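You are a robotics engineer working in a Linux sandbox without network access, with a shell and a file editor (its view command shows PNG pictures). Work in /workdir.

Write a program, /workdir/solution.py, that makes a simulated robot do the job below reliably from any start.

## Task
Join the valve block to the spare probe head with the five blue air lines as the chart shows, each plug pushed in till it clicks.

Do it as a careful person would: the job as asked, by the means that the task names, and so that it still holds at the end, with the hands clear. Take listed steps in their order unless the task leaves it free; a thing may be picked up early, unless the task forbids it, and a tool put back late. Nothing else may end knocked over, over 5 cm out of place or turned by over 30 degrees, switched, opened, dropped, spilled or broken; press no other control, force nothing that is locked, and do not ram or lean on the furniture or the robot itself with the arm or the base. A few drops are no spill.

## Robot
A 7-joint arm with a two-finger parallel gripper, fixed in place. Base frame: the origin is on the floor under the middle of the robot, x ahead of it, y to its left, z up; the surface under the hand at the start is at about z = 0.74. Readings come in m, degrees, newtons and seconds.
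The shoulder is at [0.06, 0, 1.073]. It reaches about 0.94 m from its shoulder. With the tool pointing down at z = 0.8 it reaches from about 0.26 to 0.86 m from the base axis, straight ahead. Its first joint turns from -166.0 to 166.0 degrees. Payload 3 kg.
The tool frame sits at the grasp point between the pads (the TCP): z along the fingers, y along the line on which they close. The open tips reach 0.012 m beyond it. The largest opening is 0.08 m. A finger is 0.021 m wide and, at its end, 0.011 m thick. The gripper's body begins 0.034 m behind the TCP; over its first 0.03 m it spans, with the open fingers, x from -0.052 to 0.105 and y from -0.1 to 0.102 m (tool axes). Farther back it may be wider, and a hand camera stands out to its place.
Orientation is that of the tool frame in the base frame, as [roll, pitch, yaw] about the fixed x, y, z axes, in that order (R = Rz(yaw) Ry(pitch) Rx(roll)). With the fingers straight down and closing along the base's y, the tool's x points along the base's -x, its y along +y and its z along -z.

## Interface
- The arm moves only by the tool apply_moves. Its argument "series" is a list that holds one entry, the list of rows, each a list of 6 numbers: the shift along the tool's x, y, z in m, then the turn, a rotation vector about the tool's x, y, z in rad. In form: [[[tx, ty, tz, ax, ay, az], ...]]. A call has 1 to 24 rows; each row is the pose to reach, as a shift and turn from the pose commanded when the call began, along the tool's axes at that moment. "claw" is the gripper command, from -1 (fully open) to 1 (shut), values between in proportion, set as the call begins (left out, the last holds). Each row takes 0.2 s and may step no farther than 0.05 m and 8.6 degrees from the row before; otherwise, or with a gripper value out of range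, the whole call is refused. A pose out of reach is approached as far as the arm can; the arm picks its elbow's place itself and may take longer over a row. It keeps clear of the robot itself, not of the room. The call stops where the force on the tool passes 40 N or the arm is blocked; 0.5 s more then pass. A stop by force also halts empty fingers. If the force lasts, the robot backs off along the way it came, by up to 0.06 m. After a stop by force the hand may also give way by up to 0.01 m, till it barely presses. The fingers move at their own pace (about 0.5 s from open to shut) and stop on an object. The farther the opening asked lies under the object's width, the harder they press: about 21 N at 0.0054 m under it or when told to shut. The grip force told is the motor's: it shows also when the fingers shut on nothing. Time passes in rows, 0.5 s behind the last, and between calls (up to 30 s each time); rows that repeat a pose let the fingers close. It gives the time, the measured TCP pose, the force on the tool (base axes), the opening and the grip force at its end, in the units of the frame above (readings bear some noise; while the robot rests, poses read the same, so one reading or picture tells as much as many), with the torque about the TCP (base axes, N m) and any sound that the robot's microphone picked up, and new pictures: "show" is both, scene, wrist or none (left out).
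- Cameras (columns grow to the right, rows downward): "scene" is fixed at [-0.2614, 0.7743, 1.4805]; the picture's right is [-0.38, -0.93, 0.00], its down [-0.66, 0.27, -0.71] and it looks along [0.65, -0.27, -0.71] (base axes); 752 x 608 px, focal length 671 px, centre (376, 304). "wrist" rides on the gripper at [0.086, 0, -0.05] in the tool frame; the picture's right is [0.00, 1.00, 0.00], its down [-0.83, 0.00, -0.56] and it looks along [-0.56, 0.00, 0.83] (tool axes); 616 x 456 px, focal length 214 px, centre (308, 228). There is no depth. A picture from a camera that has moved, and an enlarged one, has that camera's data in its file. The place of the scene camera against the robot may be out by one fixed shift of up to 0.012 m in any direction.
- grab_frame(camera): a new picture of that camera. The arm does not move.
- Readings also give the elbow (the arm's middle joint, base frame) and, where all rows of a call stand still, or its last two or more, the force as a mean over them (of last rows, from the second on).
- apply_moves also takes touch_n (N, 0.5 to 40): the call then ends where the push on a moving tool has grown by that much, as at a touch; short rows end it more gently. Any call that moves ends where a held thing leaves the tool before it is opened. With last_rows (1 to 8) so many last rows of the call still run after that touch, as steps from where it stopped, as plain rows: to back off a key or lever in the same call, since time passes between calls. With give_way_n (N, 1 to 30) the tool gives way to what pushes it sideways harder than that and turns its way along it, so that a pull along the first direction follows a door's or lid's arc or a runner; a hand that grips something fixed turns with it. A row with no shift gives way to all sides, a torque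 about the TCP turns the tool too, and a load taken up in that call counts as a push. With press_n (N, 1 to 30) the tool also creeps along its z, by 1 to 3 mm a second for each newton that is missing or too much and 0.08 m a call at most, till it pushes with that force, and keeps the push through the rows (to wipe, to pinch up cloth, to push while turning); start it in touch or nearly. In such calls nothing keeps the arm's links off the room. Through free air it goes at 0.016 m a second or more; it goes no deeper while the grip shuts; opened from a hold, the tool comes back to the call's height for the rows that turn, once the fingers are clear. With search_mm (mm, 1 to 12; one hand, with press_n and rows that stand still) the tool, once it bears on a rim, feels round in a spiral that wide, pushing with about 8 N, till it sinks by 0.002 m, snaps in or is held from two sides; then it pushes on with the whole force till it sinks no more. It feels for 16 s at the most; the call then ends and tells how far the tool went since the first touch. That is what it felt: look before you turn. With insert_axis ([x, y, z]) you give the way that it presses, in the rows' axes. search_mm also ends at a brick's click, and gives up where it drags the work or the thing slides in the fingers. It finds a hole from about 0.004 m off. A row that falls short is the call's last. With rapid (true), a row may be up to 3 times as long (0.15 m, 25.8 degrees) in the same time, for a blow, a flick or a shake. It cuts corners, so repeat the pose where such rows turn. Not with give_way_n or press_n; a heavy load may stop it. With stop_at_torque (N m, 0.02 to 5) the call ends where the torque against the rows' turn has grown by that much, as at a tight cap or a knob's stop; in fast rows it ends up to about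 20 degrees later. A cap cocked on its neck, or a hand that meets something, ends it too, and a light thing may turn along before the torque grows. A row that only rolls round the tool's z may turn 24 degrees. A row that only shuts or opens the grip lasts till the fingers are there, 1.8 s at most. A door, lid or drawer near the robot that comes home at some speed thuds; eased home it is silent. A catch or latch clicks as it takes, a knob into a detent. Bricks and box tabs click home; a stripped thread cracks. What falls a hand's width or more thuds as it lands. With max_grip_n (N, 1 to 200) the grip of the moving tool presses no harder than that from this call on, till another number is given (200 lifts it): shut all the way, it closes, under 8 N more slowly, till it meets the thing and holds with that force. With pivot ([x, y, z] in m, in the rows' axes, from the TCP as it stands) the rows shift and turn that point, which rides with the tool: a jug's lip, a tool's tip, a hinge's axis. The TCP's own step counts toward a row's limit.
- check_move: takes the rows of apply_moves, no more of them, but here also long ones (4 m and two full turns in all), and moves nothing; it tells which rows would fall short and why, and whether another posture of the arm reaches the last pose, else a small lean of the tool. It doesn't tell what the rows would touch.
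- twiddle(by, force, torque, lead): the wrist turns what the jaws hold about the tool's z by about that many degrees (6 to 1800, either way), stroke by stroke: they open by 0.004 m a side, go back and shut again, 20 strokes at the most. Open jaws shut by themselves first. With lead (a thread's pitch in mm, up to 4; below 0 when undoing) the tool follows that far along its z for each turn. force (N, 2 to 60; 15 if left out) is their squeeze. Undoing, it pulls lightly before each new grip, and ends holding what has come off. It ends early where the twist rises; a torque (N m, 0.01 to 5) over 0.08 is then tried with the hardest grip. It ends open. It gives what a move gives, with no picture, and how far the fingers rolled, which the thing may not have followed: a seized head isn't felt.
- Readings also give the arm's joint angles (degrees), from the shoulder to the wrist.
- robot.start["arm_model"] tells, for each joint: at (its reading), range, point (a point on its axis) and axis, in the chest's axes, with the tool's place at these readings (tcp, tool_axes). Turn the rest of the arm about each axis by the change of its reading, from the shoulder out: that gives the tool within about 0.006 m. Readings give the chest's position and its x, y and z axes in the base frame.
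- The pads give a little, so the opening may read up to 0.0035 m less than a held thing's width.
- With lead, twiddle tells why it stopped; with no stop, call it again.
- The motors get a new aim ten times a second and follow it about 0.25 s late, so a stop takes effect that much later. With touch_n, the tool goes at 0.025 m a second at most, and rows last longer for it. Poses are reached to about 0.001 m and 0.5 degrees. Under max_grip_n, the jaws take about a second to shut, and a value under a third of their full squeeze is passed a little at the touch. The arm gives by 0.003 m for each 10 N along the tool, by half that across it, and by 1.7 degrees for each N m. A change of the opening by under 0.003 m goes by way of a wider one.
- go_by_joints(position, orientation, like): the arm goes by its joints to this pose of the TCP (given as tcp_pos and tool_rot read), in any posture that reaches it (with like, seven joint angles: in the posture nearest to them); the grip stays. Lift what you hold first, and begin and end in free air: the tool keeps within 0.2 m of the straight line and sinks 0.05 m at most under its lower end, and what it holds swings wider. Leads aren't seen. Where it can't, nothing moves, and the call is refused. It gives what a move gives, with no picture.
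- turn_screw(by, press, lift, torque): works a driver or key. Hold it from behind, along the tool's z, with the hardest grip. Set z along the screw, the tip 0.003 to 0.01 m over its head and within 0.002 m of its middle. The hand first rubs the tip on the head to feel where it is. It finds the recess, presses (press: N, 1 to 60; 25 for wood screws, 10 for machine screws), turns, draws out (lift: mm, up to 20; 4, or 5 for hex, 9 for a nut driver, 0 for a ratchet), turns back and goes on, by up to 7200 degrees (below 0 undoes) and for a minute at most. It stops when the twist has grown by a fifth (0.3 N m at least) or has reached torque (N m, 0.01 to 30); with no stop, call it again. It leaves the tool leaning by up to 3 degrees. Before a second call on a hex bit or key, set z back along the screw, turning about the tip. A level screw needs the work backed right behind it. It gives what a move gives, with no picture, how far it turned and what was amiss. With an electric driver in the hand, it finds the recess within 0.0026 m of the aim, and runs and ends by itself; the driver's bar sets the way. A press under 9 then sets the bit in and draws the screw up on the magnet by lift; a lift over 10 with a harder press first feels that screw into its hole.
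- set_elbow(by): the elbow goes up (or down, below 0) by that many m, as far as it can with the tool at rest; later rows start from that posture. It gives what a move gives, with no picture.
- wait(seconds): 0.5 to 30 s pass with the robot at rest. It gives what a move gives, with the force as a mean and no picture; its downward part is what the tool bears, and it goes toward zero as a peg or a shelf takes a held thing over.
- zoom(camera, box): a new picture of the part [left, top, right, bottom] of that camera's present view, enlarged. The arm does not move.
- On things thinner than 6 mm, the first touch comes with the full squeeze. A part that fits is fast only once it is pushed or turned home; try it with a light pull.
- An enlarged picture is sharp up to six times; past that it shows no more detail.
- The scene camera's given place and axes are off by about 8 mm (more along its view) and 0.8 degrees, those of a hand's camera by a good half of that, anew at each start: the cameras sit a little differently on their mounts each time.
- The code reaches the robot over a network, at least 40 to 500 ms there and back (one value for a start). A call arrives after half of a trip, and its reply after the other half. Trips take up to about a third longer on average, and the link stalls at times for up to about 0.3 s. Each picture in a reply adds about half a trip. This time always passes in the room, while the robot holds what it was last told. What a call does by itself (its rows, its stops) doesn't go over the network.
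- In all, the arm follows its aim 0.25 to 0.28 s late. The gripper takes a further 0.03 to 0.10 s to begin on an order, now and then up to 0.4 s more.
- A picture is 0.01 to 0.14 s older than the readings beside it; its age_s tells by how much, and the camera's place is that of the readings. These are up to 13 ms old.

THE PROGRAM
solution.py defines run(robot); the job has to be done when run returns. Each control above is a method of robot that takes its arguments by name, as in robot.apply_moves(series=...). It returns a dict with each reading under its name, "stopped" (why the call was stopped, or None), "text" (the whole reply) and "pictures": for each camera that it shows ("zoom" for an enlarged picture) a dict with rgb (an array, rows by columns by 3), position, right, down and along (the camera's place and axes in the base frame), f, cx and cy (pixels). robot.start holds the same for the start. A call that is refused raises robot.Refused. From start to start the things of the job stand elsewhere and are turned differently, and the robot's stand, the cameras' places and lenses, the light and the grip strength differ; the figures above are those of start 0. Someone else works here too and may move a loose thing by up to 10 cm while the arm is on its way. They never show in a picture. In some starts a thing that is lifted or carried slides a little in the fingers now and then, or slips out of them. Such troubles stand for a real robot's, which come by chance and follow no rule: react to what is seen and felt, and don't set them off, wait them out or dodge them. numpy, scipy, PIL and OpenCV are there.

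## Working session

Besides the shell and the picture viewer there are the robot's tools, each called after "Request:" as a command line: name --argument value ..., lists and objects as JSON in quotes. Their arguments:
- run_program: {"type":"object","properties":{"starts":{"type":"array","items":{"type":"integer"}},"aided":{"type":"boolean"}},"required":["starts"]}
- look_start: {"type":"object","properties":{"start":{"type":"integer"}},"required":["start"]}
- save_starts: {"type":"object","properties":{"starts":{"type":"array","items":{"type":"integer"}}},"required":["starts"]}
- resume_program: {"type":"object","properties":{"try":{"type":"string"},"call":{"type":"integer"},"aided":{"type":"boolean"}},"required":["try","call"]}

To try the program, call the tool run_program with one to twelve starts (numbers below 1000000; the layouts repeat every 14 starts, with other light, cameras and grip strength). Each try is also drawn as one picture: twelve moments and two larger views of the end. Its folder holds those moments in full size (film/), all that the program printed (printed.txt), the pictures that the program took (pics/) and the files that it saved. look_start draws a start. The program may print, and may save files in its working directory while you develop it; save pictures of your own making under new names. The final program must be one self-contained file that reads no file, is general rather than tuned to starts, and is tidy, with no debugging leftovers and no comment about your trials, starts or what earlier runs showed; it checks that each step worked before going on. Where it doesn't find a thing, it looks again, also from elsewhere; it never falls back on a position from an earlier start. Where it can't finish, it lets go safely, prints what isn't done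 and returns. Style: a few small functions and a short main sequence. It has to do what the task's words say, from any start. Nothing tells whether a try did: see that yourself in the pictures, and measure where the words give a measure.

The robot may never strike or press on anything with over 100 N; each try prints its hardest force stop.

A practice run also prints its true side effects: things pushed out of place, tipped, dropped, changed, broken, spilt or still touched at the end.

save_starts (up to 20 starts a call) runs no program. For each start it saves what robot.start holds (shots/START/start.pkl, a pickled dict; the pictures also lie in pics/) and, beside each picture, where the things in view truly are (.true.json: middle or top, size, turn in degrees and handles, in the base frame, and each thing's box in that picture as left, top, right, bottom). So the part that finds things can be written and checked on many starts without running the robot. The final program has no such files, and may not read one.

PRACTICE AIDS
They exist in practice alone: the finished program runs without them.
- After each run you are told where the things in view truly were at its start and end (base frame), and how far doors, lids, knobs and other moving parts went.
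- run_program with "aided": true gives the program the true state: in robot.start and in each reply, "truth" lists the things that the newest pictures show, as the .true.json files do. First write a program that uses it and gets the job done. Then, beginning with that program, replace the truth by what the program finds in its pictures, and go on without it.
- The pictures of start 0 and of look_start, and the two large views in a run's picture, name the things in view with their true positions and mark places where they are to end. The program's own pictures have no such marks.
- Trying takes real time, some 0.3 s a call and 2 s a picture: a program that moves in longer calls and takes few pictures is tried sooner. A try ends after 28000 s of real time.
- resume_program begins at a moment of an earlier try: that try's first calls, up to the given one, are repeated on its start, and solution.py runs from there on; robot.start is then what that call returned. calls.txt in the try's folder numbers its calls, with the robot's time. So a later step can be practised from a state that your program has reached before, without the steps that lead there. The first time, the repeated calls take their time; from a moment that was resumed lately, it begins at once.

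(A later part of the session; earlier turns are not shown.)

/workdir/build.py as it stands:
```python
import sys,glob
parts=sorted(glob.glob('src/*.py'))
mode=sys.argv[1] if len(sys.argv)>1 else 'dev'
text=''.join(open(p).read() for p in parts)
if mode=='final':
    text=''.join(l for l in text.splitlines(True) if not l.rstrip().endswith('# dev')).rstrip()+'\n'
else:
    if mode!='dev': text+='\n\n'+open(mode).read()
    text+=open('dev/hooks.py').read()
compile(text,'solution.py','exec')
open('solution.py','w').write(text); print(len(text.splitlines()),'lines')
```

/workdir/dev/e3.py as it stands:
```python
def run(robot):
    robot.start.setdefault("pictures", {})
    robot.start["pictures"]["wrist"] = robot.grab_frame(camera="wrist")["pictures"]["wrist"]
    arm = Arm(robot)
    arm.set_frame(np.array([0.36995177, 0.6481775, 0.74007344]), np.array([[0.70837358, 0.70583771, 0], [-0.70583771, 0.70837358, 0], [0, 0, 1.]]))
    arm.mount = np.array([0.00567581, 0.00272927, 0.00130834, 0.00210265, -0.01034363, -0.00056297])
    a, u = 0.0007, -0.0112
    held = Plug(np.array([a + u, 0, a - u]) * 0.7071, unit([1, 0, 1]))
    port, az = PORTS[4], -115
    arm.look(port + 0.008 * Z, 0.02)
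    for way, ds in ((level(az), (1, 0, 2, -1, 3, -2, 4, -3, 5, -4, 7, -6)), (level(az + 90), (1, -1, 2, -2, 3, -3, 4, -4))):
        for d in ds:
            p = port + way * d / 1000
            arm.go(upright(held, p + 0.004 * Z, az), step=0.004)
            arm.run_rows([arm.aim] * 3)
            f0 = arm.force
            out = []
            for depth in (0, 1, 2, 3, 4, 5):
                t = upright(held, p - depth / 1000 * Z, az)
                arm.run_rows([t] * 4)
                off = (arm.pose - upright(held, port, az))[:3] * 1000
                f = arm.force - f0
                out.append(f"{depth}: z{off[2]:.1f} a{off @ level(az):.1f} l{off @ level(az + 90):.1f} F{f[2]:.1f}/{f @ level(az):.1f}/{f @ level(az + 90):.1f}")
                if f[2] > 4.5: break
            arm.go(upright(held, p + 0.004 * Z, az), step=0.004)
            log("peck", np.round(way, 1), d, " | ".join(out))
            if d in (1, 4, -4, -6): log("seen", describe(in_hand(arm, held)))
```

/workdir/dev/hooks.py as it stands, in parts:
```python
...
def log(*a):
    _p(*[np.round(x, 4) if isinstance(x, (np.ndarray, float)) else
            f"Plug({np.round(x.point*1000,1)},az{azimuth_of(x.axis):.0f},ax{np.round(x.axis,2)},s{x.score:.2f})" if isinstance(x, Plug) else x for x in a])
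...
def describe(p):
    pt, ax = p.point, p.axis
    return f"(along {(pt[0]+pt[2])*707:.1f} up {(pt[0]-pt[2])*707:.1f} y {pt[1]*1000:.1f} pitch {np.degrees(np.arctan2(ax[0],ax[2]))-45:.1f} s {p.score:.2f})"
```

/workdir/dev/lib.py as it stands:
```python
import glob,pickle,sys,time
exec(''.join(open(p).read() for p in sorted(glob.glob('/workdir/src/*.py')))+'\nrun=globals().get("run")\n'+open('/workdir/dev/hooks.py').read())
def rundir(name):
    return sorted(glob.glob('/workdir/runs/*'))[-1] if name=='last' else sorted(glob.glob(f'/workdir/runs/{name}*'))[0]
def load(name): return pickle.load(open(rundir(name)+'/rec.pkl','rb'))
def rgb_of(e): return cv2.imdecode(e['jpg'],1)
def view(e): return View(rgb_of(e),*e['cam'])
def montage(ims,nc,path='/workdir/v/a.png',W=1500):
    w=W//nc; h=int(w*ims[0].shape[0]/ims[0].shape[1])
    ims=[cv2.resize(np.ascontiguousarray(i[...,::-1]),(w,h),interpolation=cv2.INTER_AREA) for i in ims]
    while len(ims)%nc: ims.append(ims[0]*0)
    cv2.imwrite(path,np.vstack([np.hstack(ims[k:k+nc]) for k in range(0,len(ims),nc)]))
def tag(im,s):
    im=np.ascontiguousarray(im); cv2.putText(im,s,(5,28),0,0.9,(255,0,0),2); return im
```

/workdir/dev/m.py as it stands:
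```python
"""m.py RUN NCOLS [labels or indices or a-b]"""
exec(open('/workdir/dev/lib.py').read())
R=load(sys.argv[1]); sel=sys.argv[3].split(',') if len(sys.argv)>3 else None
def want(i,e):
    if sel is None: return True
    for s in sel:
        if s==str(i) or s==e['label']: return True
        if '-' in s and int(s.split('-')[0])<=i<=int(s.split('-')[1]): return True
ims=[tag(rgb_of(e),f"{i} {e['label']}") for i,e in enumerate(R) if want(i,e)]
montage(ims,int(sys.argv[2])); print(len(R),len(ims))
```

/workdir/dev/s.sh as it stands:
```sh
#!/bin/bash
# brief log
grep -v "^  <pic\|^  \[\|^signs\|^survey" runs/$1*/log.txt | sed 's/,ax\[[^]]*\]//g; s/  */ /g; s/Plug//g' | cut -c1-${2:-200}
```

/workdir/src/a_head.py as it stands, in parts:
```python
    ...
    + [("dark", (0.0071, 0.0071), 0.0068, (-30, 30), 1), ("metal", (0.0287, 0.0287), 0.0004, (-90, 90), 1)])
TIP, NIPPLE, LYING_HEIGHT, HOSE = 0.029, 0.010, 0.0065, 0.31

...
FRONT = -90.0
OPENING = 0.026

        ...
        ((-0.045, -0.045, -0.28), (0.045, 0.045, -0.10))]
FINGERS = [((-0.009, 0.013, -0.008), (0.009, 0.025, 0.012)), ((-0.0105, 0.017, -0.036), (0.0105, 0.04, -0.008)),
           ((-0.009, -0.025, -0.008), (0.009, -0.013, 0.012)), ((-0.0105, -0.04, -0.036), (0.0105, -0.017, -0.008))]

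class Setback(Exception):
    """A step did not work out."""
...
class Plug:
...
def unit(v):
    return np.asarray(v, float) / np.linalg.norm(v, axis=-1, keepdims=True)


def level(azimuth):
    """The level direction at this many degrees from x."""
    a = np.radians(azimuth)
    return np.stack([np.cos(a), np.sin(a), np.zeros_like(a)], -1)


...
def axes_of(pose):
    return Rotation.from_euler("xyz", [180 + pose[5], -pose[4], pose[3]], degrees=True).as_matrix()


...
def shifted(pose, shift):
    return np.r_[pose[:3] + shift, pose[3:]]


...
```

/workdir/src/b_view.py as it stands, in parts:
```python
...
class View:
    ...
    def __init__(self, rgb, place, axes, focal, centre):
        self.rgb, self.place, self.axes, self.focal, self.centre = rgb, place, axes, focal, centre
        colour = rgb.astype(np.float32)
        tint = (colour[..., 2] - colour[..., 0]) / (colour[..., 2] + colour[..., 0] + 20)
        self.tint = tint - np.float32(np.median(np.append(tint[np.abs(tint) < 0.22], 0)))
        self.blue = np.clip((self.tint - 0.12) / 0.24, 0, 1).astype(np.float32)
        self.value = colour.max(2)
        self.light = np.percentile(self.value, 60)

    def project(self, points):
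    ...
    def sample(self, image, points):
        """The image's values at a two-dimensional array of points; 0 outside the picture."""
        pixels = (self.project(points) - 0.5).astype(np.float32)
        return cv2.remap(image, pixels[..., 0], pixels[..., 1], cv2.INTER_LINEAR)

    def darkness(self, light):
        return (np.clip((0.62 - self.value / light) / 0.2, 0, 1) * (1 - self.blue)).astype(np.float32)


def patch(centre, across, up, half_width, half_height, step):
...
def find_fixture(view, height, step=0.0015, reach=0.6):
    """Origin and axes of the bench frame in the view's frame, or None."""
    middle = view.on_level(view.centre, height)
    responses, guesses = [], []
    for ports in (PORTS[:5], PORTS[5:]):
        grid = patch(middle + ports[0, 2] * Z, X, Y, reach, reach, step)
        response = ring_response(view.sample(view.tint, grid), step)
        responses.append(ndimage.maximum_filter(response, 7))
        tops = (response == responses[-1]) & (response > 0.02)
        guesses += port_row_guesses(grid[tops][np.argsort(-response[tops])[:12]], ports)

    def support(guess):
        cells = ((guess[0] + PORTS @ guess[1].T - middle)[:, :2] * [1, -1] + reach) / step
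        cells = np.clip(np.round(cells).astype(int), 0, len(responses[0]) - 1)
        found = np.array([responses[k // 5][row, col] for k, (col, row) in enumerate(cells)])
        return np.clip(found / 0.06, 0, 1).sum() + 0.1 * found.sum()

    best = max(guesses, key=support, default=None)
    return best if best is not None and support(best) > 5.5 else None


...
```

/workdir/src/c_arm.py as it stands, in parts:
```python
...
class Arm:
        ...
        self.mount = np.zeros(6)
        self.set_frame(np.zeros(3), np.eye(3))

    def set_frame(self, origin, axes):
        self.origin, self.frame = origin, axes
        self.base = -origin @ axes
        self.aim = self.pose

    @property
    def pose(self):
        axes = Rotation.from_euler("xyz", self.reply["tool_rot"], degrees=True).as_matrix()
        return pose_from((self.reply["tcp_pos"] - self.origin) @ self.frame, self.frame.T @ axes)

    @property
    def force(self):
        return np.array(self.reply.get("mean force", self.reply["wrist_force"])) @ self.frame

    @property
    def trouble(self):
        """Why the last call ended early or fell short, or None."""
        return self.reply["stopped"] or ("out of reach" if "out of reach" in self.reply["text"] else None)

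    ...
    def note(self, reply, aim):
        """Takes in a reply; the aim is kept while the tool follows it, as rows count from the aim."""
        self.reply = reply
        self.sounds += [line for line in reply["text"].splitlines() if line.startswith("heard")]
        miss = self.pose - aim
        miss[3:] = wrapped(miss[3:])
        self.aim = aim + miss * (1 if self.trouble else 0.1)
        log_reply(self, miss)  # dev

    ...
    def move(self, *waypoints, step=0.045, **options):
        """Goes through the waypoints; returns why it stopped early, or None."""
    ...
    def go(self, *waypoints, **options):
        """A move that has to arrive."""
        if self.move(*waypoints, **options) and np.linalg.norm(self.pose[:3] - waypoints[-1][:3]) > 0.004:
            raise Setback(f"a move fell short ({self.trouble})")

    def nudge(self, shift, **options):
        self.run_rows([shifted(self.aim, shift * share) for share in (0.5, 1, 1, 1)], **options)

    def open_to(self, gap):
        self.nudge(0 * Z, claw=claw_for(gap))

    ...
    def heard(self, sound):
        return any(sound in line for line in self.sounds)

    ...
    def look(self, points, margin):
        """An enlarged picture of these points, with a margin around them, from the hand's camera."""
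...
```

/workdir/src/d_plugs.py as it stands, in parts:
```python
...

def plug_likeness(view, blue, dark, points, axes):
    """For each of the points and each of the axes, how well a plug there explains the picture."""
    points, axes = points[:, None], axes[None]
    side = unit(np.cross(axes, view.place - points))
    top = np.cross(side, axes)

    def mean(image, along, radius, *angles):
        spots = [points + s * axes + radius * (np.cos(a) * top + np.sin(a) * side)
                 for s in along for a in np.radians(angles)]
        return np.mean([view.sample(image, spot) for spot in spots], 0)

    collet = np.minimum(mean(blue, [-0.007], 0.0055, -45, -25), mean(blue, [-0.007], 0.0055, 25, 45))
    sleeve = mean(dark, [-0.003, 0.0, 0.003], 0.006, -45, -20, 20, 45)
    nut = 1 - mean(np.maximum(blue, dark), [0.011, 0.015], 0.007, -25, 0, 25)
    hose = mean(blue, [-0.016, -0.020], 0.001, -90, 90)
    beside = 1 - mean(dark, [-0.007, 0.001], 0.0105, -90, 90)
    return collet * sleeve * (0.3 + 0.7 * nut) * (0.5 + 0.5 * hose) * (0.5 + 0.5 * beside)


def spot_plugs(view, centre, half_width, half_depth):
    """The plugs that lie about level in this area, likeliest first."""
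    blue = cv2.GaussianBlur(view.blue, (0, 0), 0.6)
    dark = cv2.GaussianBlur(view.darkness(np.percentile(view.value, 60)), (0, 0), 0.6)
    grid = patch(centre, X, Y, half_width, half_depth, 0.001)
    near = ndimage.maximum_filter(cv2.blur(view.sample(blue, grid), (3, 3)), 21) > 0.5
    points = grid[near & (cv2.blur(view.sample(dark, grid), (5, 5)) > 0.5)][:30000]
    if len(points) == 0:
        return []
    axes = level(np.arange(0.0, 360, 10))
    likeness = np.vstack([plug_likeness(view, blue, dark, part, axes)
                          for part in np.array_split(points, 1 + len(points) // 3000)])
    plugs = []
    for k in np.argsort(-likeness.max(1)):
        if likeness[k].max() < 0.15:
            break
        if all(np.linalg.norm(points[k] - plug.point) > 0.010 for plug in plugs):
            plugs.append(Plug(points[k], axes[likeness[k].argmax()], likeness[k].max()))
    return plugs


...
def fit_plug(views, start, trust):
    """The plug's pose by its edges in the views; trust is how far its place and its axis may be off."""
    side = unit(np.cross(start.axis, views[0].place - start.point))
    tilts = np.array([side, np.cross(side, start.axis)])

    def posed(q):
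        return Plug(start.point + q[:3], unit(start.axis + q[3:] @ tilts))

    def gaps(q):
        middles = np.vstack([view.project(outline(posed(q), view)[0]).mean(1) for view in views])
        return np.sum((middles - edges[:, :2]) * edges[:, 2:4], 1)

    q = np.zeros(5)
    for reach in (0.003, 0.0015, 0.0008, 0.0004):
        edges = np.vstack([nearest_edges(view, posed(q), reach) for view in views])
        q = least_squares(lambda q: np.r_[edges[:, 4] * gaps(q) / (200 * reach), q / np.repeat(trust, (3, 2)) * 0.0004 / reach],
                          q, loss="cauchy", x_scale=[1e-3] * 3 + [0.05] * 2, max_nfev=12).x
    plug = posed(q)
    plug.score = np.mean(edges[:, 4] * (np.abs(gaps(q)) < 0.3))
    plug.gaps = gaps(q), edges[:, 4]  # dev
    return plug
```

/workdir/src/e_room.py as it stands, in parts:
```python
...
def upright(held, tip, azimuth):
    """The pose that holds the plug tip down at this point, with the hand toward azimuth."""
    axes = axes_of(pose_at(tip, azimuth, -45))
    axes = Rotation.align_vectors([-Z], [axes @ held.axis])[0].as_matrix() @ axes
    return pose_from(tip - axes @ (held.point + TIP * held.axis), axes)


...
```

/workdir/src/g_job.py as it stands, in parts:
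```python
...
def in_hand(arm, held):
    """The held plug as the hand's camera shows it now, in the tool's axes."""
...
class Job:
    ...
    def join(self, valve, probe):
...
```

View /workdir/v/a.png

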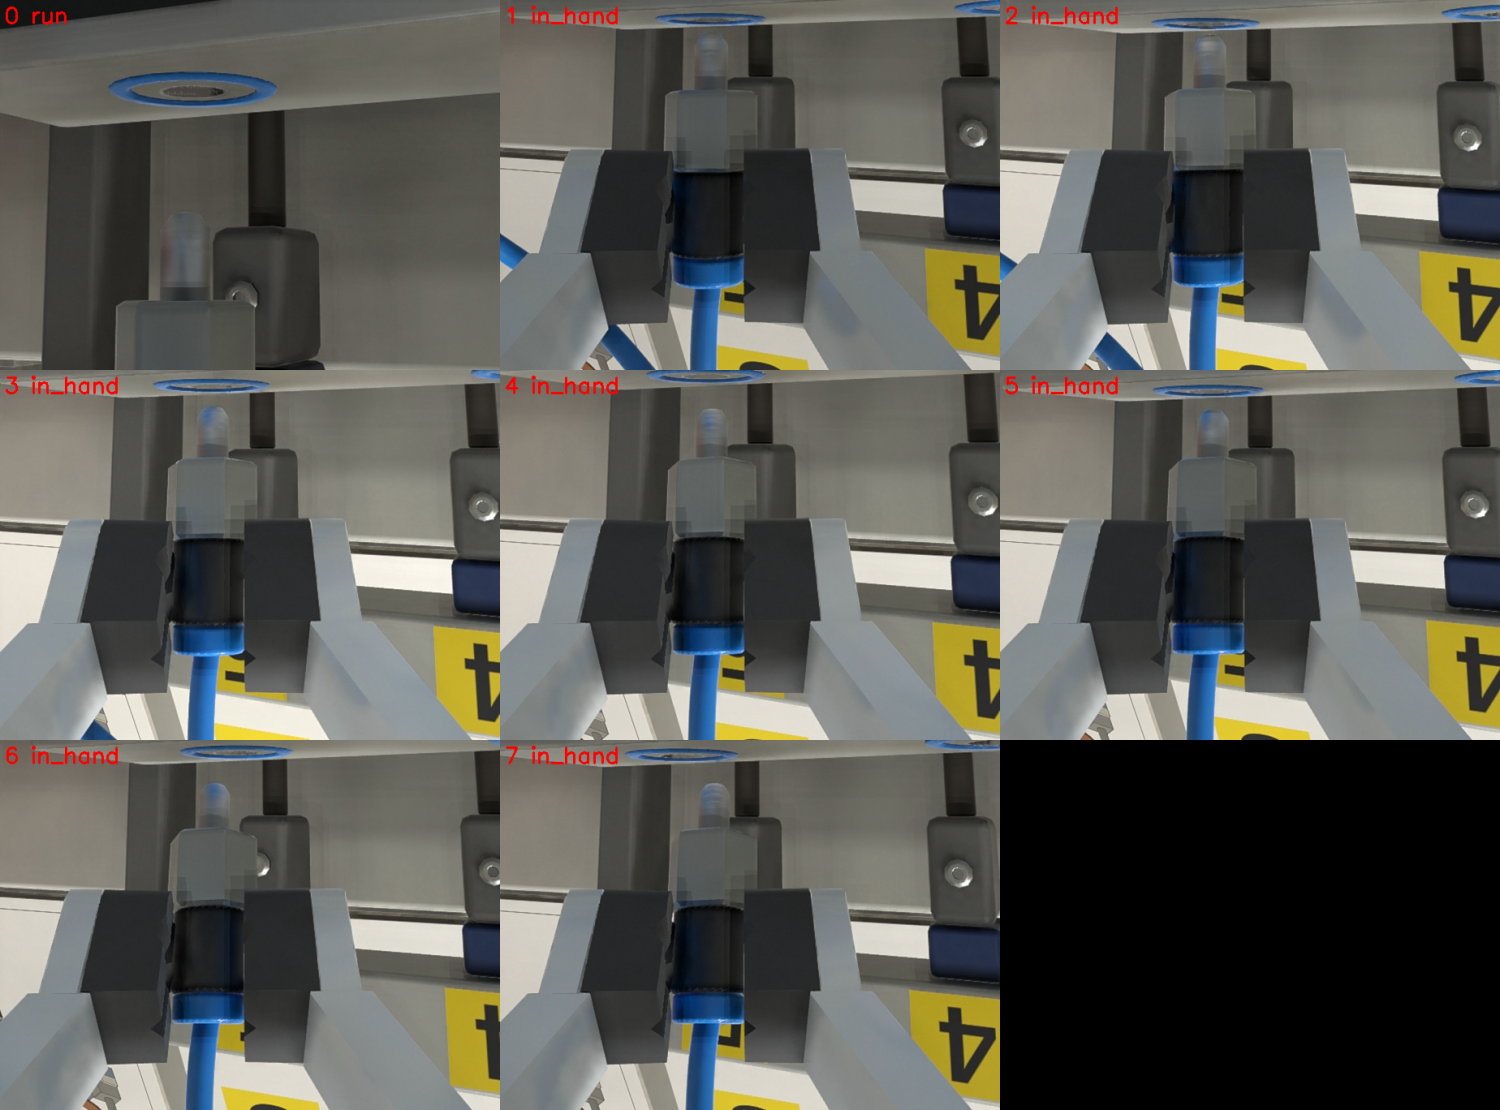

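```bash
cd /workdir && python - <<'E'
s=open('dev/e3.py').read()
i=s.index("    arm.look(port + 0.008")
s=s[:i]+'''    for d in (3.5, 1.5, 5, 0.5, 6, -1, 3.5):
        p = port + level(az) * d / 1000
        arm.go(upright(held, p + 0.004 * Z, az), step=0.004)
        arm.sounds.clear()
        out = []
        for depth in (2, 5, 8, 11, 14, 17, 20):
            t = upright(held, p - depth / 1000 * Z, az)
            arm.nudge(t[:3] - arm.aim[:3])
            off = (arm.pose - upright(held, port, az))[:3] * 1000
            f = arm.force
            out.append(f"{depth}: z{off[2]:.1f} a{off @ level(az):.1f} l{off @ level(az + 90):.1f} F{f[2]:.1f}/{f @ level(az):.1f}/{f @ level(az + 90):.1f} {'SNAP' * arm.heard('snap')}")
            if f[2] > (7 if arm.heard("snap") else 20) or (f[2] > 9 and off[2] > -2): break
        log("push", d, " | ".join(out))
        log("seen", describe(in_hand(arm, held)))
        arm.sounds.clear()
        arm.move(upright(held, p + 0.010 * Z, az), step=0.002)
        log("out", arm.sounds, arm.force)
        log("seen", describe(in_hand(arm, held)))
'''
open('dev/e4.py','w').write(s)
E
python build.py dev/e4.py
```

```text
973 lines
```

Request:
resume_program --try "010_start0" --call 36

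```text
start 0: the program ran to its end; ended at 151 s after 49 calls; force stops 0; side effects: al line2 b is still touched; picture: runs/012_start0/film.png
truly, at the start (base frame, m): blue air line middle [0.216, 0.482, 0.743]; air line plug middle [0.096, 0.601, 0.746], turned 132.0 degrees; air line plug middle [0.33, 0.358, 0.746], turned 126.0 degrees; blue air line middle [0.285, 0.466, 0.743]; air line plug middle [0.179, 0.598, 0.746], turned 126.0 degrees; air line plug middle [0.385, 0.331, 0.746], turned 120.0 degrees; blue air line middle [0.234, 0.566, 0.743]; air line plug middle [0.12, 0.69, 0.746], turned 130.0 degrees; air line plug middle [0.345, 0.438, 0.746], turned 124.0 degrees; blue air line middle [0.275, 0.612, 0.743]; air line plug middle [0.152, 0.728, 0.746], turned 134.0 degrees; air line plug middle [0.393, 0.492, 0.746], turned 128.0 degrees; blue air line middle [0.295, 0.654, 0.743]; air line plug middle [0.168, 0.765, 0.746], turned 136.0 degrees; air line plug middle [0.418, 0.539, 0.746], turned 130.0 degrees; bearing shell middle [0.429, 0.292, 0.75], turned -45.0 degrees
truly, at the end (base frame, m): blue air line middle [0.215, 0.482, 0.743]; air line plug middle [0.096, 0.602, 0.746], turned 133.0 degrees; air line plug middle [0.33, 0.359, 0.746], turned 128.0 degrees; blue air line middle [0.423, 0.511, 0.79]; air line plug middle [0.3, 0.433, 0.748], turned 102.0 degrees; air line plug middle [0.435, 0.58, 0.8], turned -148.0 degrees; blue air line middle [0.234, 0.566, 0.743]; air line plug middle [0.12, 0.69, 0.746], turned 130.0 degrees; air line plug middle [0.345, 0.438, 0.746], turned 90.0 degrees; blue air line middle [0.275, 0.612, 0.743]; air line plug middle [0.152, 0.728, 0.746], turned 134.0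 degrees; air line plug middle [0.393, 0.492, 0.746], turned 128.0 degrees; blue air line middle [0.295, 0.654, 0.743]; air line plug middle [0.168, 0.765, 0.746], turned 136.0 degrees; air line plug middle [0.418, 0.539, 0.746], turned 130.0 degrees; connecting rod middle [0.59, 0.439, 0.75], turned -45.0 degrees
real time 158
```

```bash
cd /workdir && dev/s.sh 012 300; python dev/m.py 012 4
```

```text
push 3.5 2: z0.1 a5.0 l0.5 F5.6/-1.6/0.5 | 5: z-0.2 a5.4 l0.4 F14.3/-0.5/1.9 
seen (along 1.5 up -11.4 y -0.4 pitch -2.5 s 0.62)
out [] [-0.0726 -1.0605 0.5 ]
seen (along 1.3 up -12.5 y 0.5 pitch 5.1 s 0.66)
push 1.5 2: z-2.6 a1.7 l0.1 F3.9/-0.3/0.5 | 5: z-3.3 a1.8 l0.3 F6.9/-0.6/0.2 | 8: z-5.2 a2.2 l0.2 F10.9/1.1/1.8 | 11: z-8.6 a1.8 l0.2 F10.7/0.8/1.4 SNAP
seen (along 1.5 up -13.1 y -0.5 pitch 1.4 s 0.58)
out ['heard: pop'] [-0.4235 0.425 -0.5 ]
seen (along 1.6 up -12.6 y 0.6 pitch 4.8 s 0.72)
push 5 2: z0.0 a5.7 l-1.5 F8.1/0.9/1.6 | 5: z-0.2 a5.0 l-1.8 F14.4/2.6/2.3 
seen (along 1.3 up -12.4 y 0.5 pitch -1.8 s 0.57)
out [] [0.6373 0.4938 0.2 ]
seen (along 1.5 up -12.3 y 0.6 pitch 6.4 s 0.66)
push 0.5 2: z-1.7 a1.6 l-0.3 F3.0/0.4/1.1 | 5: z-3.5 a1.7 l-0.2 F6.3/0.9/1.6 | 8: z-4.9 a1.4 l-0.1 F11.2/1.7/2.0 | 11: z-9.0 a1.2 l-0.1 F11.7/1.0/2.2 SNAP
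seen (along 2.1 up -10.2 y -0.3 pitch 5.5 s 0.54)
out ['heard: pop'] [ 0.1407 -0.4245 0.2 ]
seen (along 1.6 up -12.4 y 0.5 pitch 5.0 s 0.65)
push 6 2: z-0.3 a5.2 l-0.9 F8.2/2.4/1.4 | 5: z-0.4 a5.1 l-1.1 F12.1/1.9/2.8 
seen (along 1.1 up -12.1 y -0.2 pitch -2.4 s 0.57)
out [] [0.6373 0.4938 0.1 ]
seen (along 1.6 up -12.7 y 0.2 pitch 5.4 s 0.72)
push -1 2: z-3.1 a-1.0 l0.1 F5.3/2.4/2.2 | 5: z-3.6 a-0.7 l0.0 F8.0/1.8/4.0 | 8: z-4.9 a-0.8 l0.0 F11.1/0.2/2.9 | 11: z-8.6 a-0.8 l0.4 F10.7/1.3/2.1 SNAP
seen (along 1.3 up -12.7 y -0.4 pitch 1.8 s 0.60)
out ['heard: pop'] [ 0.1414 -0.0003 0. ]
seen (along 1.9 up -12.3 y 0.4 pitch 8.9 s 0.67)
push 3.5 2: z0.2 a3.5 l-0.4 F8.0/-0.8/-0.1 | 5: z0.0 a3.6 l-0.5 F14.4/-0.1/1.4 
seen (along 1.4 up -12.8 y 0.6 pitch 3.8 s 0.62)
out [] [-0.2118 0.2125 -0.1 ]
seen (along 1.4 up -12.8 y 0.2 pitch 8.6 s 0.67)
14 14
```

View /workdir/v/a.png

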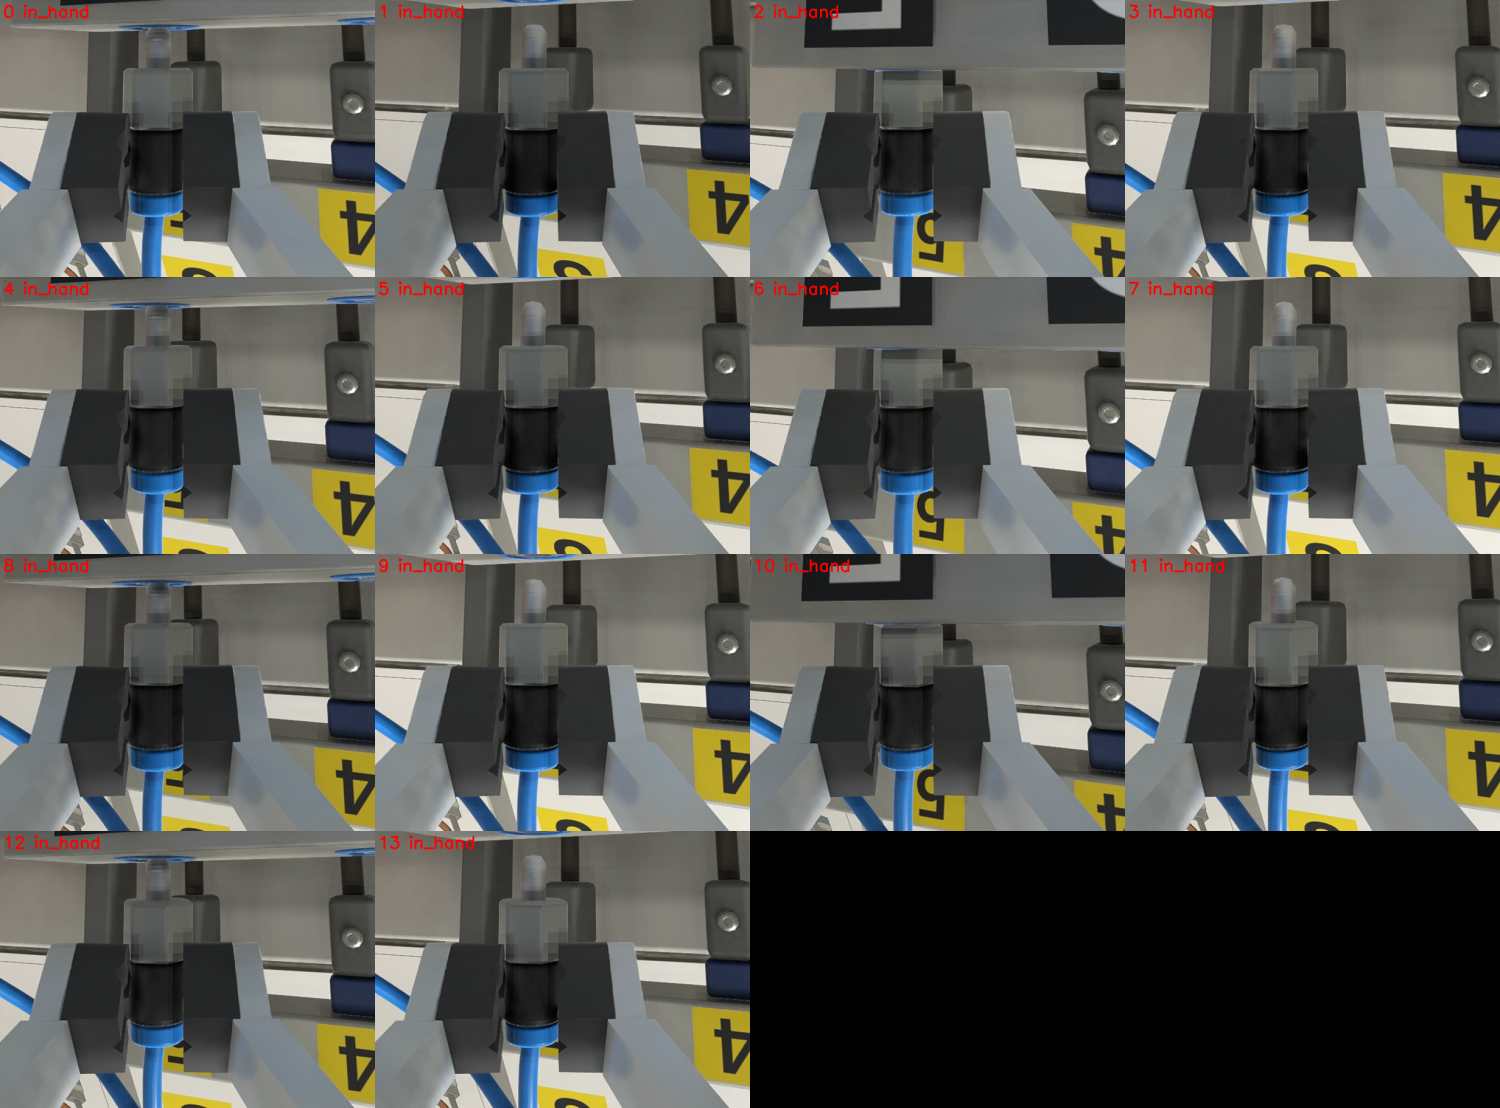

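```bash
cd /workdir && grep -n -B6 "^  \[190 pick_up" runs/010_start2/log.txt | grep pic; grep -B8 "^  \[96 pick_up" runs/010_start3/log.txt | grep pic; python - <<'E'
exec(open('/workdir/dev/lib.py').read())
ims=[]
R=load('010_start0'); ims+=[rgb_of(R[k]) for k in (65,66,68)]
R=load('010_start2'); ims+=[rgb_of(e) for e in R if e['label']=='close_look' and 175<e['time']<190]+[rgb_of(e) for e in R if e['label']=='close_look' and 100<e['time']<125][:1]
R=load('010_start3'); ims+=[rgb_of(e) for e in R if e['label']=='close_look' and 80<e['time']<96]+[rgb_of(e) for e in R if e['label']=='scene'][:1]
montage(ims,3)
E
dev/s.sh 010_start3 150 | head -12
```

```text
167-  <pic 41 close_look>
169-  <pic 42 close_look>
171-  [189 pick_up] [ 134.  -181.6   25.1] [-111   46    0] miss 1.4 0.3 F [ 0.1 -0.5 -0.5] gap 26.1 q [93, 36, -28, 126, 47, 72, 5] el 1.29
172:  [190 pick_up] [ 133.5 -181.4   23.8] [-111   46    0] miss 7.3 0.4 F [0.  0.  1.9] gap 26.1 q [93, 36, -28, 126, 47, 72, 5] el 1.29 stopped in row 4: touch
  <pic 19 close_look>
  <pic 20 close_look>
  [96 pick_up] [ 124.2 -174.7   28.4] [-115   44    0] miss 3.0 0.6 F [ 0.4 -0.   6.6] gap 26.6 q [135, -31, -137, 147, -3, 51, 29] el 1.32 stopped in row 4: the force on the tool passed its limit at 40 N (the readings are from after the stop)
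calibrate 36 0.61 [ 3.8 1.7 -2.7 -4.2 -6.5 -2.4 -5. 0. 0.1 131. -5.1 0. 0.1 80.3]
digits [2 4 1 5 3] [1. 0.99 0.98 0.95 0.99] [0.77 0.58 0.68 0.74 0.8 ]
choose ([ 189. -148. 6.5],az-10,s0.97) [ 0.189 -0.148 0.0167 -10. 45. 0. ] 10.2662
close ([ 189. -149. 6.5],az-10,s1.00) ([ 188. -148. 6.5],az-10,s0.99) ([ 187.9 -149.4 6. ],az-12,s0.92)
held (along -0.6 up -12.2 y 0.0 pitch -0.1 s 1.00) seen (along -0.1 up -9.8 y -0.3 pitch -12.4 s 0.60)
lay ([ 128.1 -182.2 6.5],az-80,s1.00)
held (along -0.6 up -12.2 y 0.0 pitch -0.1 s 1.00) seen (along 0.5 up -12.8 y -0.1 pitch 5.4 s 0.76)
found [-0.2036 -0.7771 -7.7623]
pushed [-0.1038 -0.8774 -7.9623]
choose ([ 123. -175. 6.5],az-110,s0.92) [ 0.123 -0.175 0.0167 -110. 45. 0. ] 8.7728
close ([ 121. -175. 6.5],az-120,s0.96) ([ 124. -175. 6.5],az-110,s0.98) ([ 122.7 -174.2 5.8],az-116,s0.86)
SETBACK the plug is not in the fingers
```

View /workdir/v/a.png

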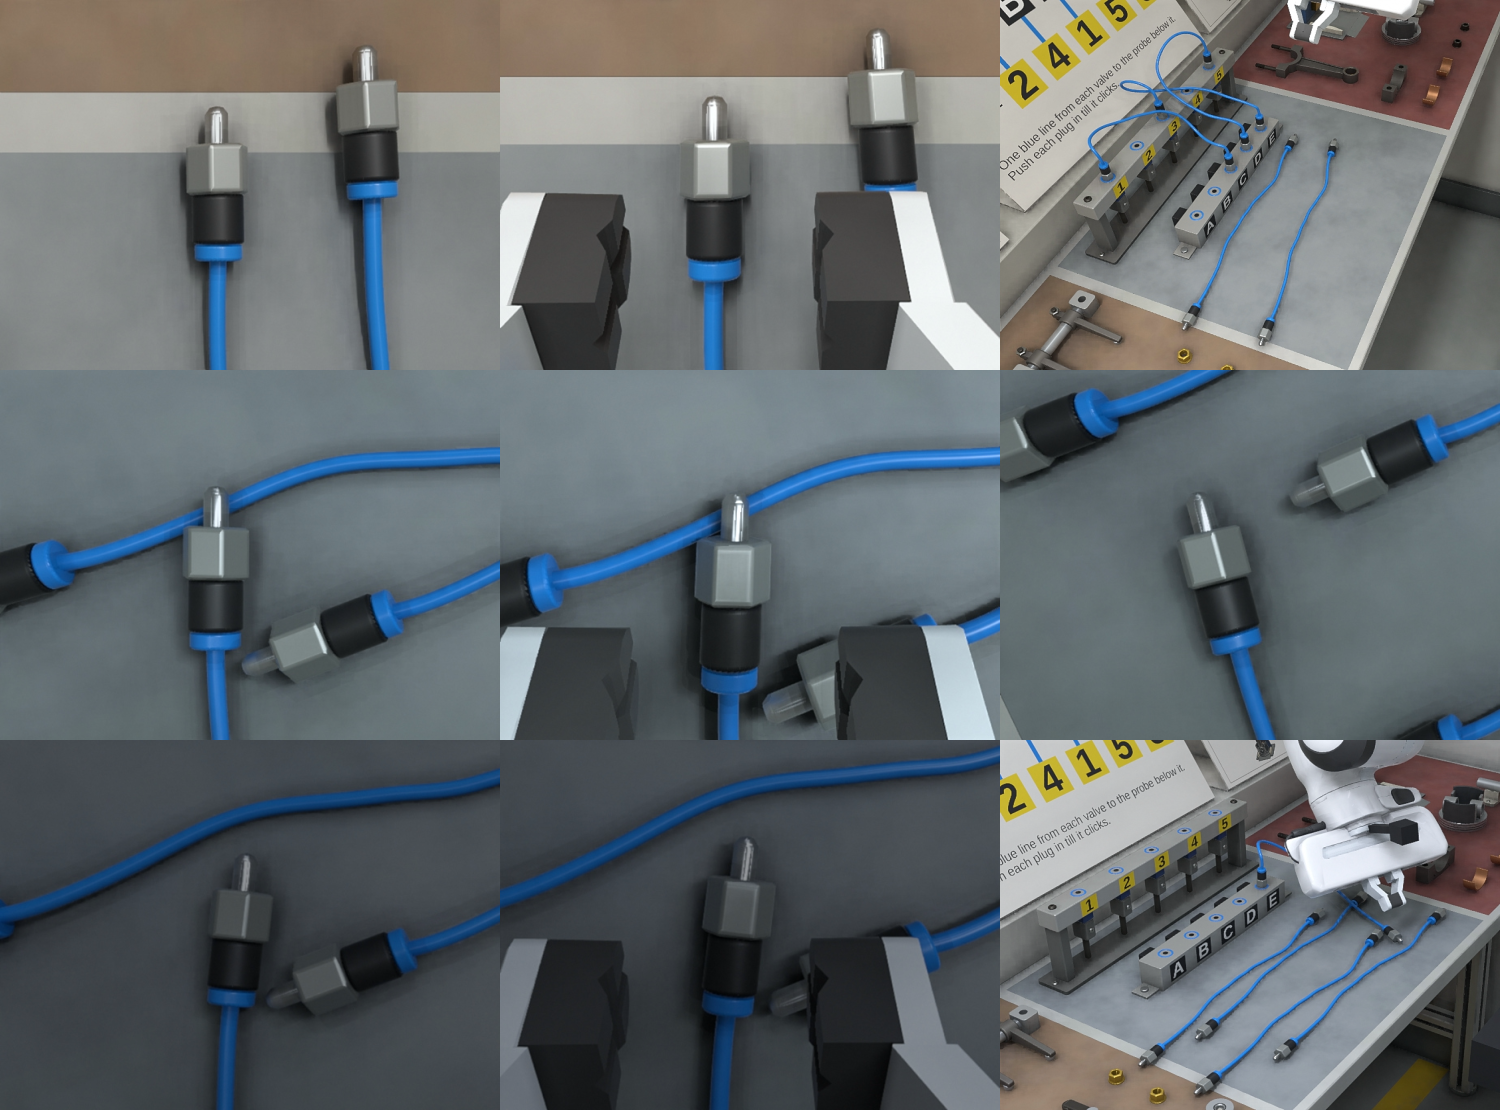

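```bash
cd /workdir && mkdir -p old && cp -r src old/src_010 && python - <<'E'
import re
def sub(path, old, new):
    s=open(path).read(); assert s.count(old)==1, (path, old, s.count(old)); open(path,'w').write(s.replace(old,new))
sub('src/a_head.py','OPENING = 0.026','OPENING = 0.022')
sub('src/a_head.py','TIP, NIPPLE, LYING_HEIGHT, HOSE = 0.029, 0.010, 0.0065, 0.31','TIP, LYING_HEIGHT, HOSE = 0.029, 0.0063, 0.31')
sub('src/a_head.py','''FINGERS = [((-0.009, 0.013, -0.008), (0.009, 0.025, 0.012)), ((-0.0105, 0.017, -0.036), (0.0105, 0.04, -0.008)),
           ((-0.009, -0.025, -0.008), (0.009, -0.013, 0.012)), ((-0.0105, -0.04, -0.036), (0.0105, -0.017, -0.008))]''',
'''FINGERS = [((-0.0105, -0.026, -0.008), (0.0105, 0.026, 0.012)), ((-0.0105, -0.039, -0.036), (0.0105, 0.039, -0.008))]''')
sub('src/b_view.py','"""Origin and axes of the bench frame in the view\'s frame, or None."""','"""Origin and axes of the bench frame in the view\'s frame."""')
sub('src/b_view.py','''    return best if best is not None and support(best) > 5.5 else None''','''    if best is None or support(best) < 5.5:
        raise Setback("the valve block and the probe head are not in view")
    return best''')
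sub('src/c_arm.py','''        self.aim = aim + miss * (1 if self.trouble else 0.1)''','''        self.aim = aim + miss * (1 if self.trouble else 0.1 * (np.linalg.norm(self.force) < 3))''')
sub('src/c_arm.py','''    @property
    def trouble(self):''','''    @property
    def gap(self):
        return self.reply["finger_gap"]

    @property
    def trouble(self):''')
sub('src/c_arm.py','''    def open_to(self, gap):''','''    def creep(self, pose):
        """A short move that is counted from where the tool truly is."""
        self.nudge(pose[:3] - self.pose[:3])

    def rise(self, height):
        self.move(shifted(self.aim, max(height - self.aim[2], 0.01) * Z), step=0.02)

    def open_to(self, gap):''')
sub('src/d_plugs.py','''def plug_likeness(view, blue, dark, points, axes):
    """For each of the points and each of the axes, how well a plug there explains the picture."""
''','''def plug_likeness(view, points, axes):
    """For each of the points and each of the axes, how well a plug there explains the picture."""
    blue, dark = view.blue, view.dark
''')
sub('src/d_plugs.py','''    blue = cv2.GaussianBlur(view.blue, (0, 0), 0.6)
    dark = cv2.GaussianBlur(view.darkness(np.percentile(view.value, 60)), (0, 0), 0.6)
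''','')
sub('src/d_plugs.py','view.sample(blue, grid)','view.sample(view.blue, grid)')
sub('src/d_plugs.py','view.sample(dark, grid)','view.sample(view.dark, grid)')
sub('src/d_plugs.py','''    likeness = np.vstack([plug_likeness(view, blue, dark, part, axes)
                          for part in np.array_split(points, 1 + len(points) // 3000)])''','''    likeness = np.vstack([plug_likeness(view, part, axes) for part in np.array_split(points, 1 + len(points) // 3000)])''')
sub('src/b_view.py','''        self.blue = np.clip((self.tint - 0.12) / 0.24, 0, 1).astype(np.float32)
        self.value = colour.max(2)
        self.light = np.percentile(self.value, 60)
''','''        self.light = np.percentile(colour.max(2), 60)
        blue = np.clip((self.tint - 0.12) / 0.24, 0, 1)
        dark = np.clip((0.62 - colour.max(2) / self.light) / 0.2, 0, 1) * (1 - blue)
        self.blue, self.dark = (cv2.GaussianBlur(image.astype(np.float32), (0, 0), 0.6) for image in (blue, dark))
''')
sub('src/b_view.py','''
    def darkness(self, light):
        return (np.clip((0.62 - self.value / light) / 0.2, 0, 1) * (1 - self.blue)).astype(np.float32)
''','')
sub('src/d_plugs.py','''    """The plug's pose by its edges in the views; trust is how far its place and its axis may be off."""
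    side = unit(np.cross(start.axis, views[0].place - start.point))
    tilts''','''    """The plug's pose by its edges in the views; trust is how far its x, y, z, heading and pitch may be off."""
    side = unit(np.cross(start.axis, Z))
    tilts''')
sub('src/d_plugs.py','q / np.repeat(trust, (3, 2)) * 0.0004 / reach','q / trust * 0.0004 / reach')
E
cat > /tmp/t5.py <<'E'
exec(open('/workdir/dev/lib.py').read())
import re
for name in ('010_start0','010_start10','010_start2','010_start3','011','012'):
    R=load(name); L=open(rundir(name)+'/log.txt').read().splitlines()
    out=[]
    for i,l in enumerate(L):
        m=re.match(r'  <pic (\d+) in_hand>',l)
        if not m: continue
        e=R[int(m[1])]
        if abs(e['pose'][4]+45)>3: continue
        v=[float(x) for x in re.findall(r'(?:along|up) (-?[\d.]+)',L[i+1])]
        if len(v)==2: v=[0.7,-11.2]+v
        a,u=v[0]/1000,v[1]/1000
        held=Plug(np.array([a+u,0,a-u])*0.7071,unit([1,0,1]))
        axes=axes_of(e['pose']); g=Plug(e['pose'][:3]+axes@held.point,axes@held.axis)
        slides=np.arange(-0.012,0.012,0.00025)
        lk=plug_likeness(view(e),g.point+slides[:,None]*g.axis,g.axis[None])[:,0]
        w=np.maximum(lk-0.5*lk.max(),0)
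        out.append(f"{v[0]+1000*slides@w/w.sum():.1f}/{v[2]:.1f}({lk.max():.2f})")
    print(name,*out)
E
python /tmp/t5.py
```

```text
010_start0 2.4/2.0(0.41) 2.8/2.7(0.36) 0.8/0.8(0.47) 1.8/1.8(0.15) 2.9/-0.5(0.44) 1.1/1.2(0.17) 2.2/2.2(0.52) 1.6/1.3(0.20) 4.8/4.7(0.26) 3.2/3.2(0.27) 0.5/-0.1(0.53) 0.5/0.4(0.16)
010_start10 1.1/0.5(0.38) 0.4/-0.1(0.17) 0.1/-0.3(0.48) 1.9/1.1(0.25) 1.9/1.5(0.55) 1.0/0.5(0.14) 0.5/0.4(0.56) 2.2/1.5(0.18)
010_start2 1.7/1.5(0.36) -0.1/0.0(0.10) 2.5/2.4(0.32) 3.4/3.3(0.22) 0.9/1.0(0.35) 1.7/1.9(0.09)
010_start3 0.8/0.5(0.44)
011 2.2/2.8(0.36) 2.3/2.2(0.36) 2.4/3.0(0.46) 2.4/2.9(0.50) 2.6/2.7(0.34) 2.8/-4.6(0.39) 2.7/3.2(0.33)
012 1.9/1.5(0.50) 1.9/1.3(0.50) 2.1/1.5(0.55) 2.2/1.6(0.51) 1.9/1.3(0.51) 2.0/1.5(0.50) 1.7/2.1(0.56) 2.1/1.6(0.51) 1.7/1.1(0.50) 2.1/1.6(0.50) 1.9/1.3(0.54) 2.3/1.9(0.50) 1.9/1.4(0.50) 1.9/1.4(0.51)
```

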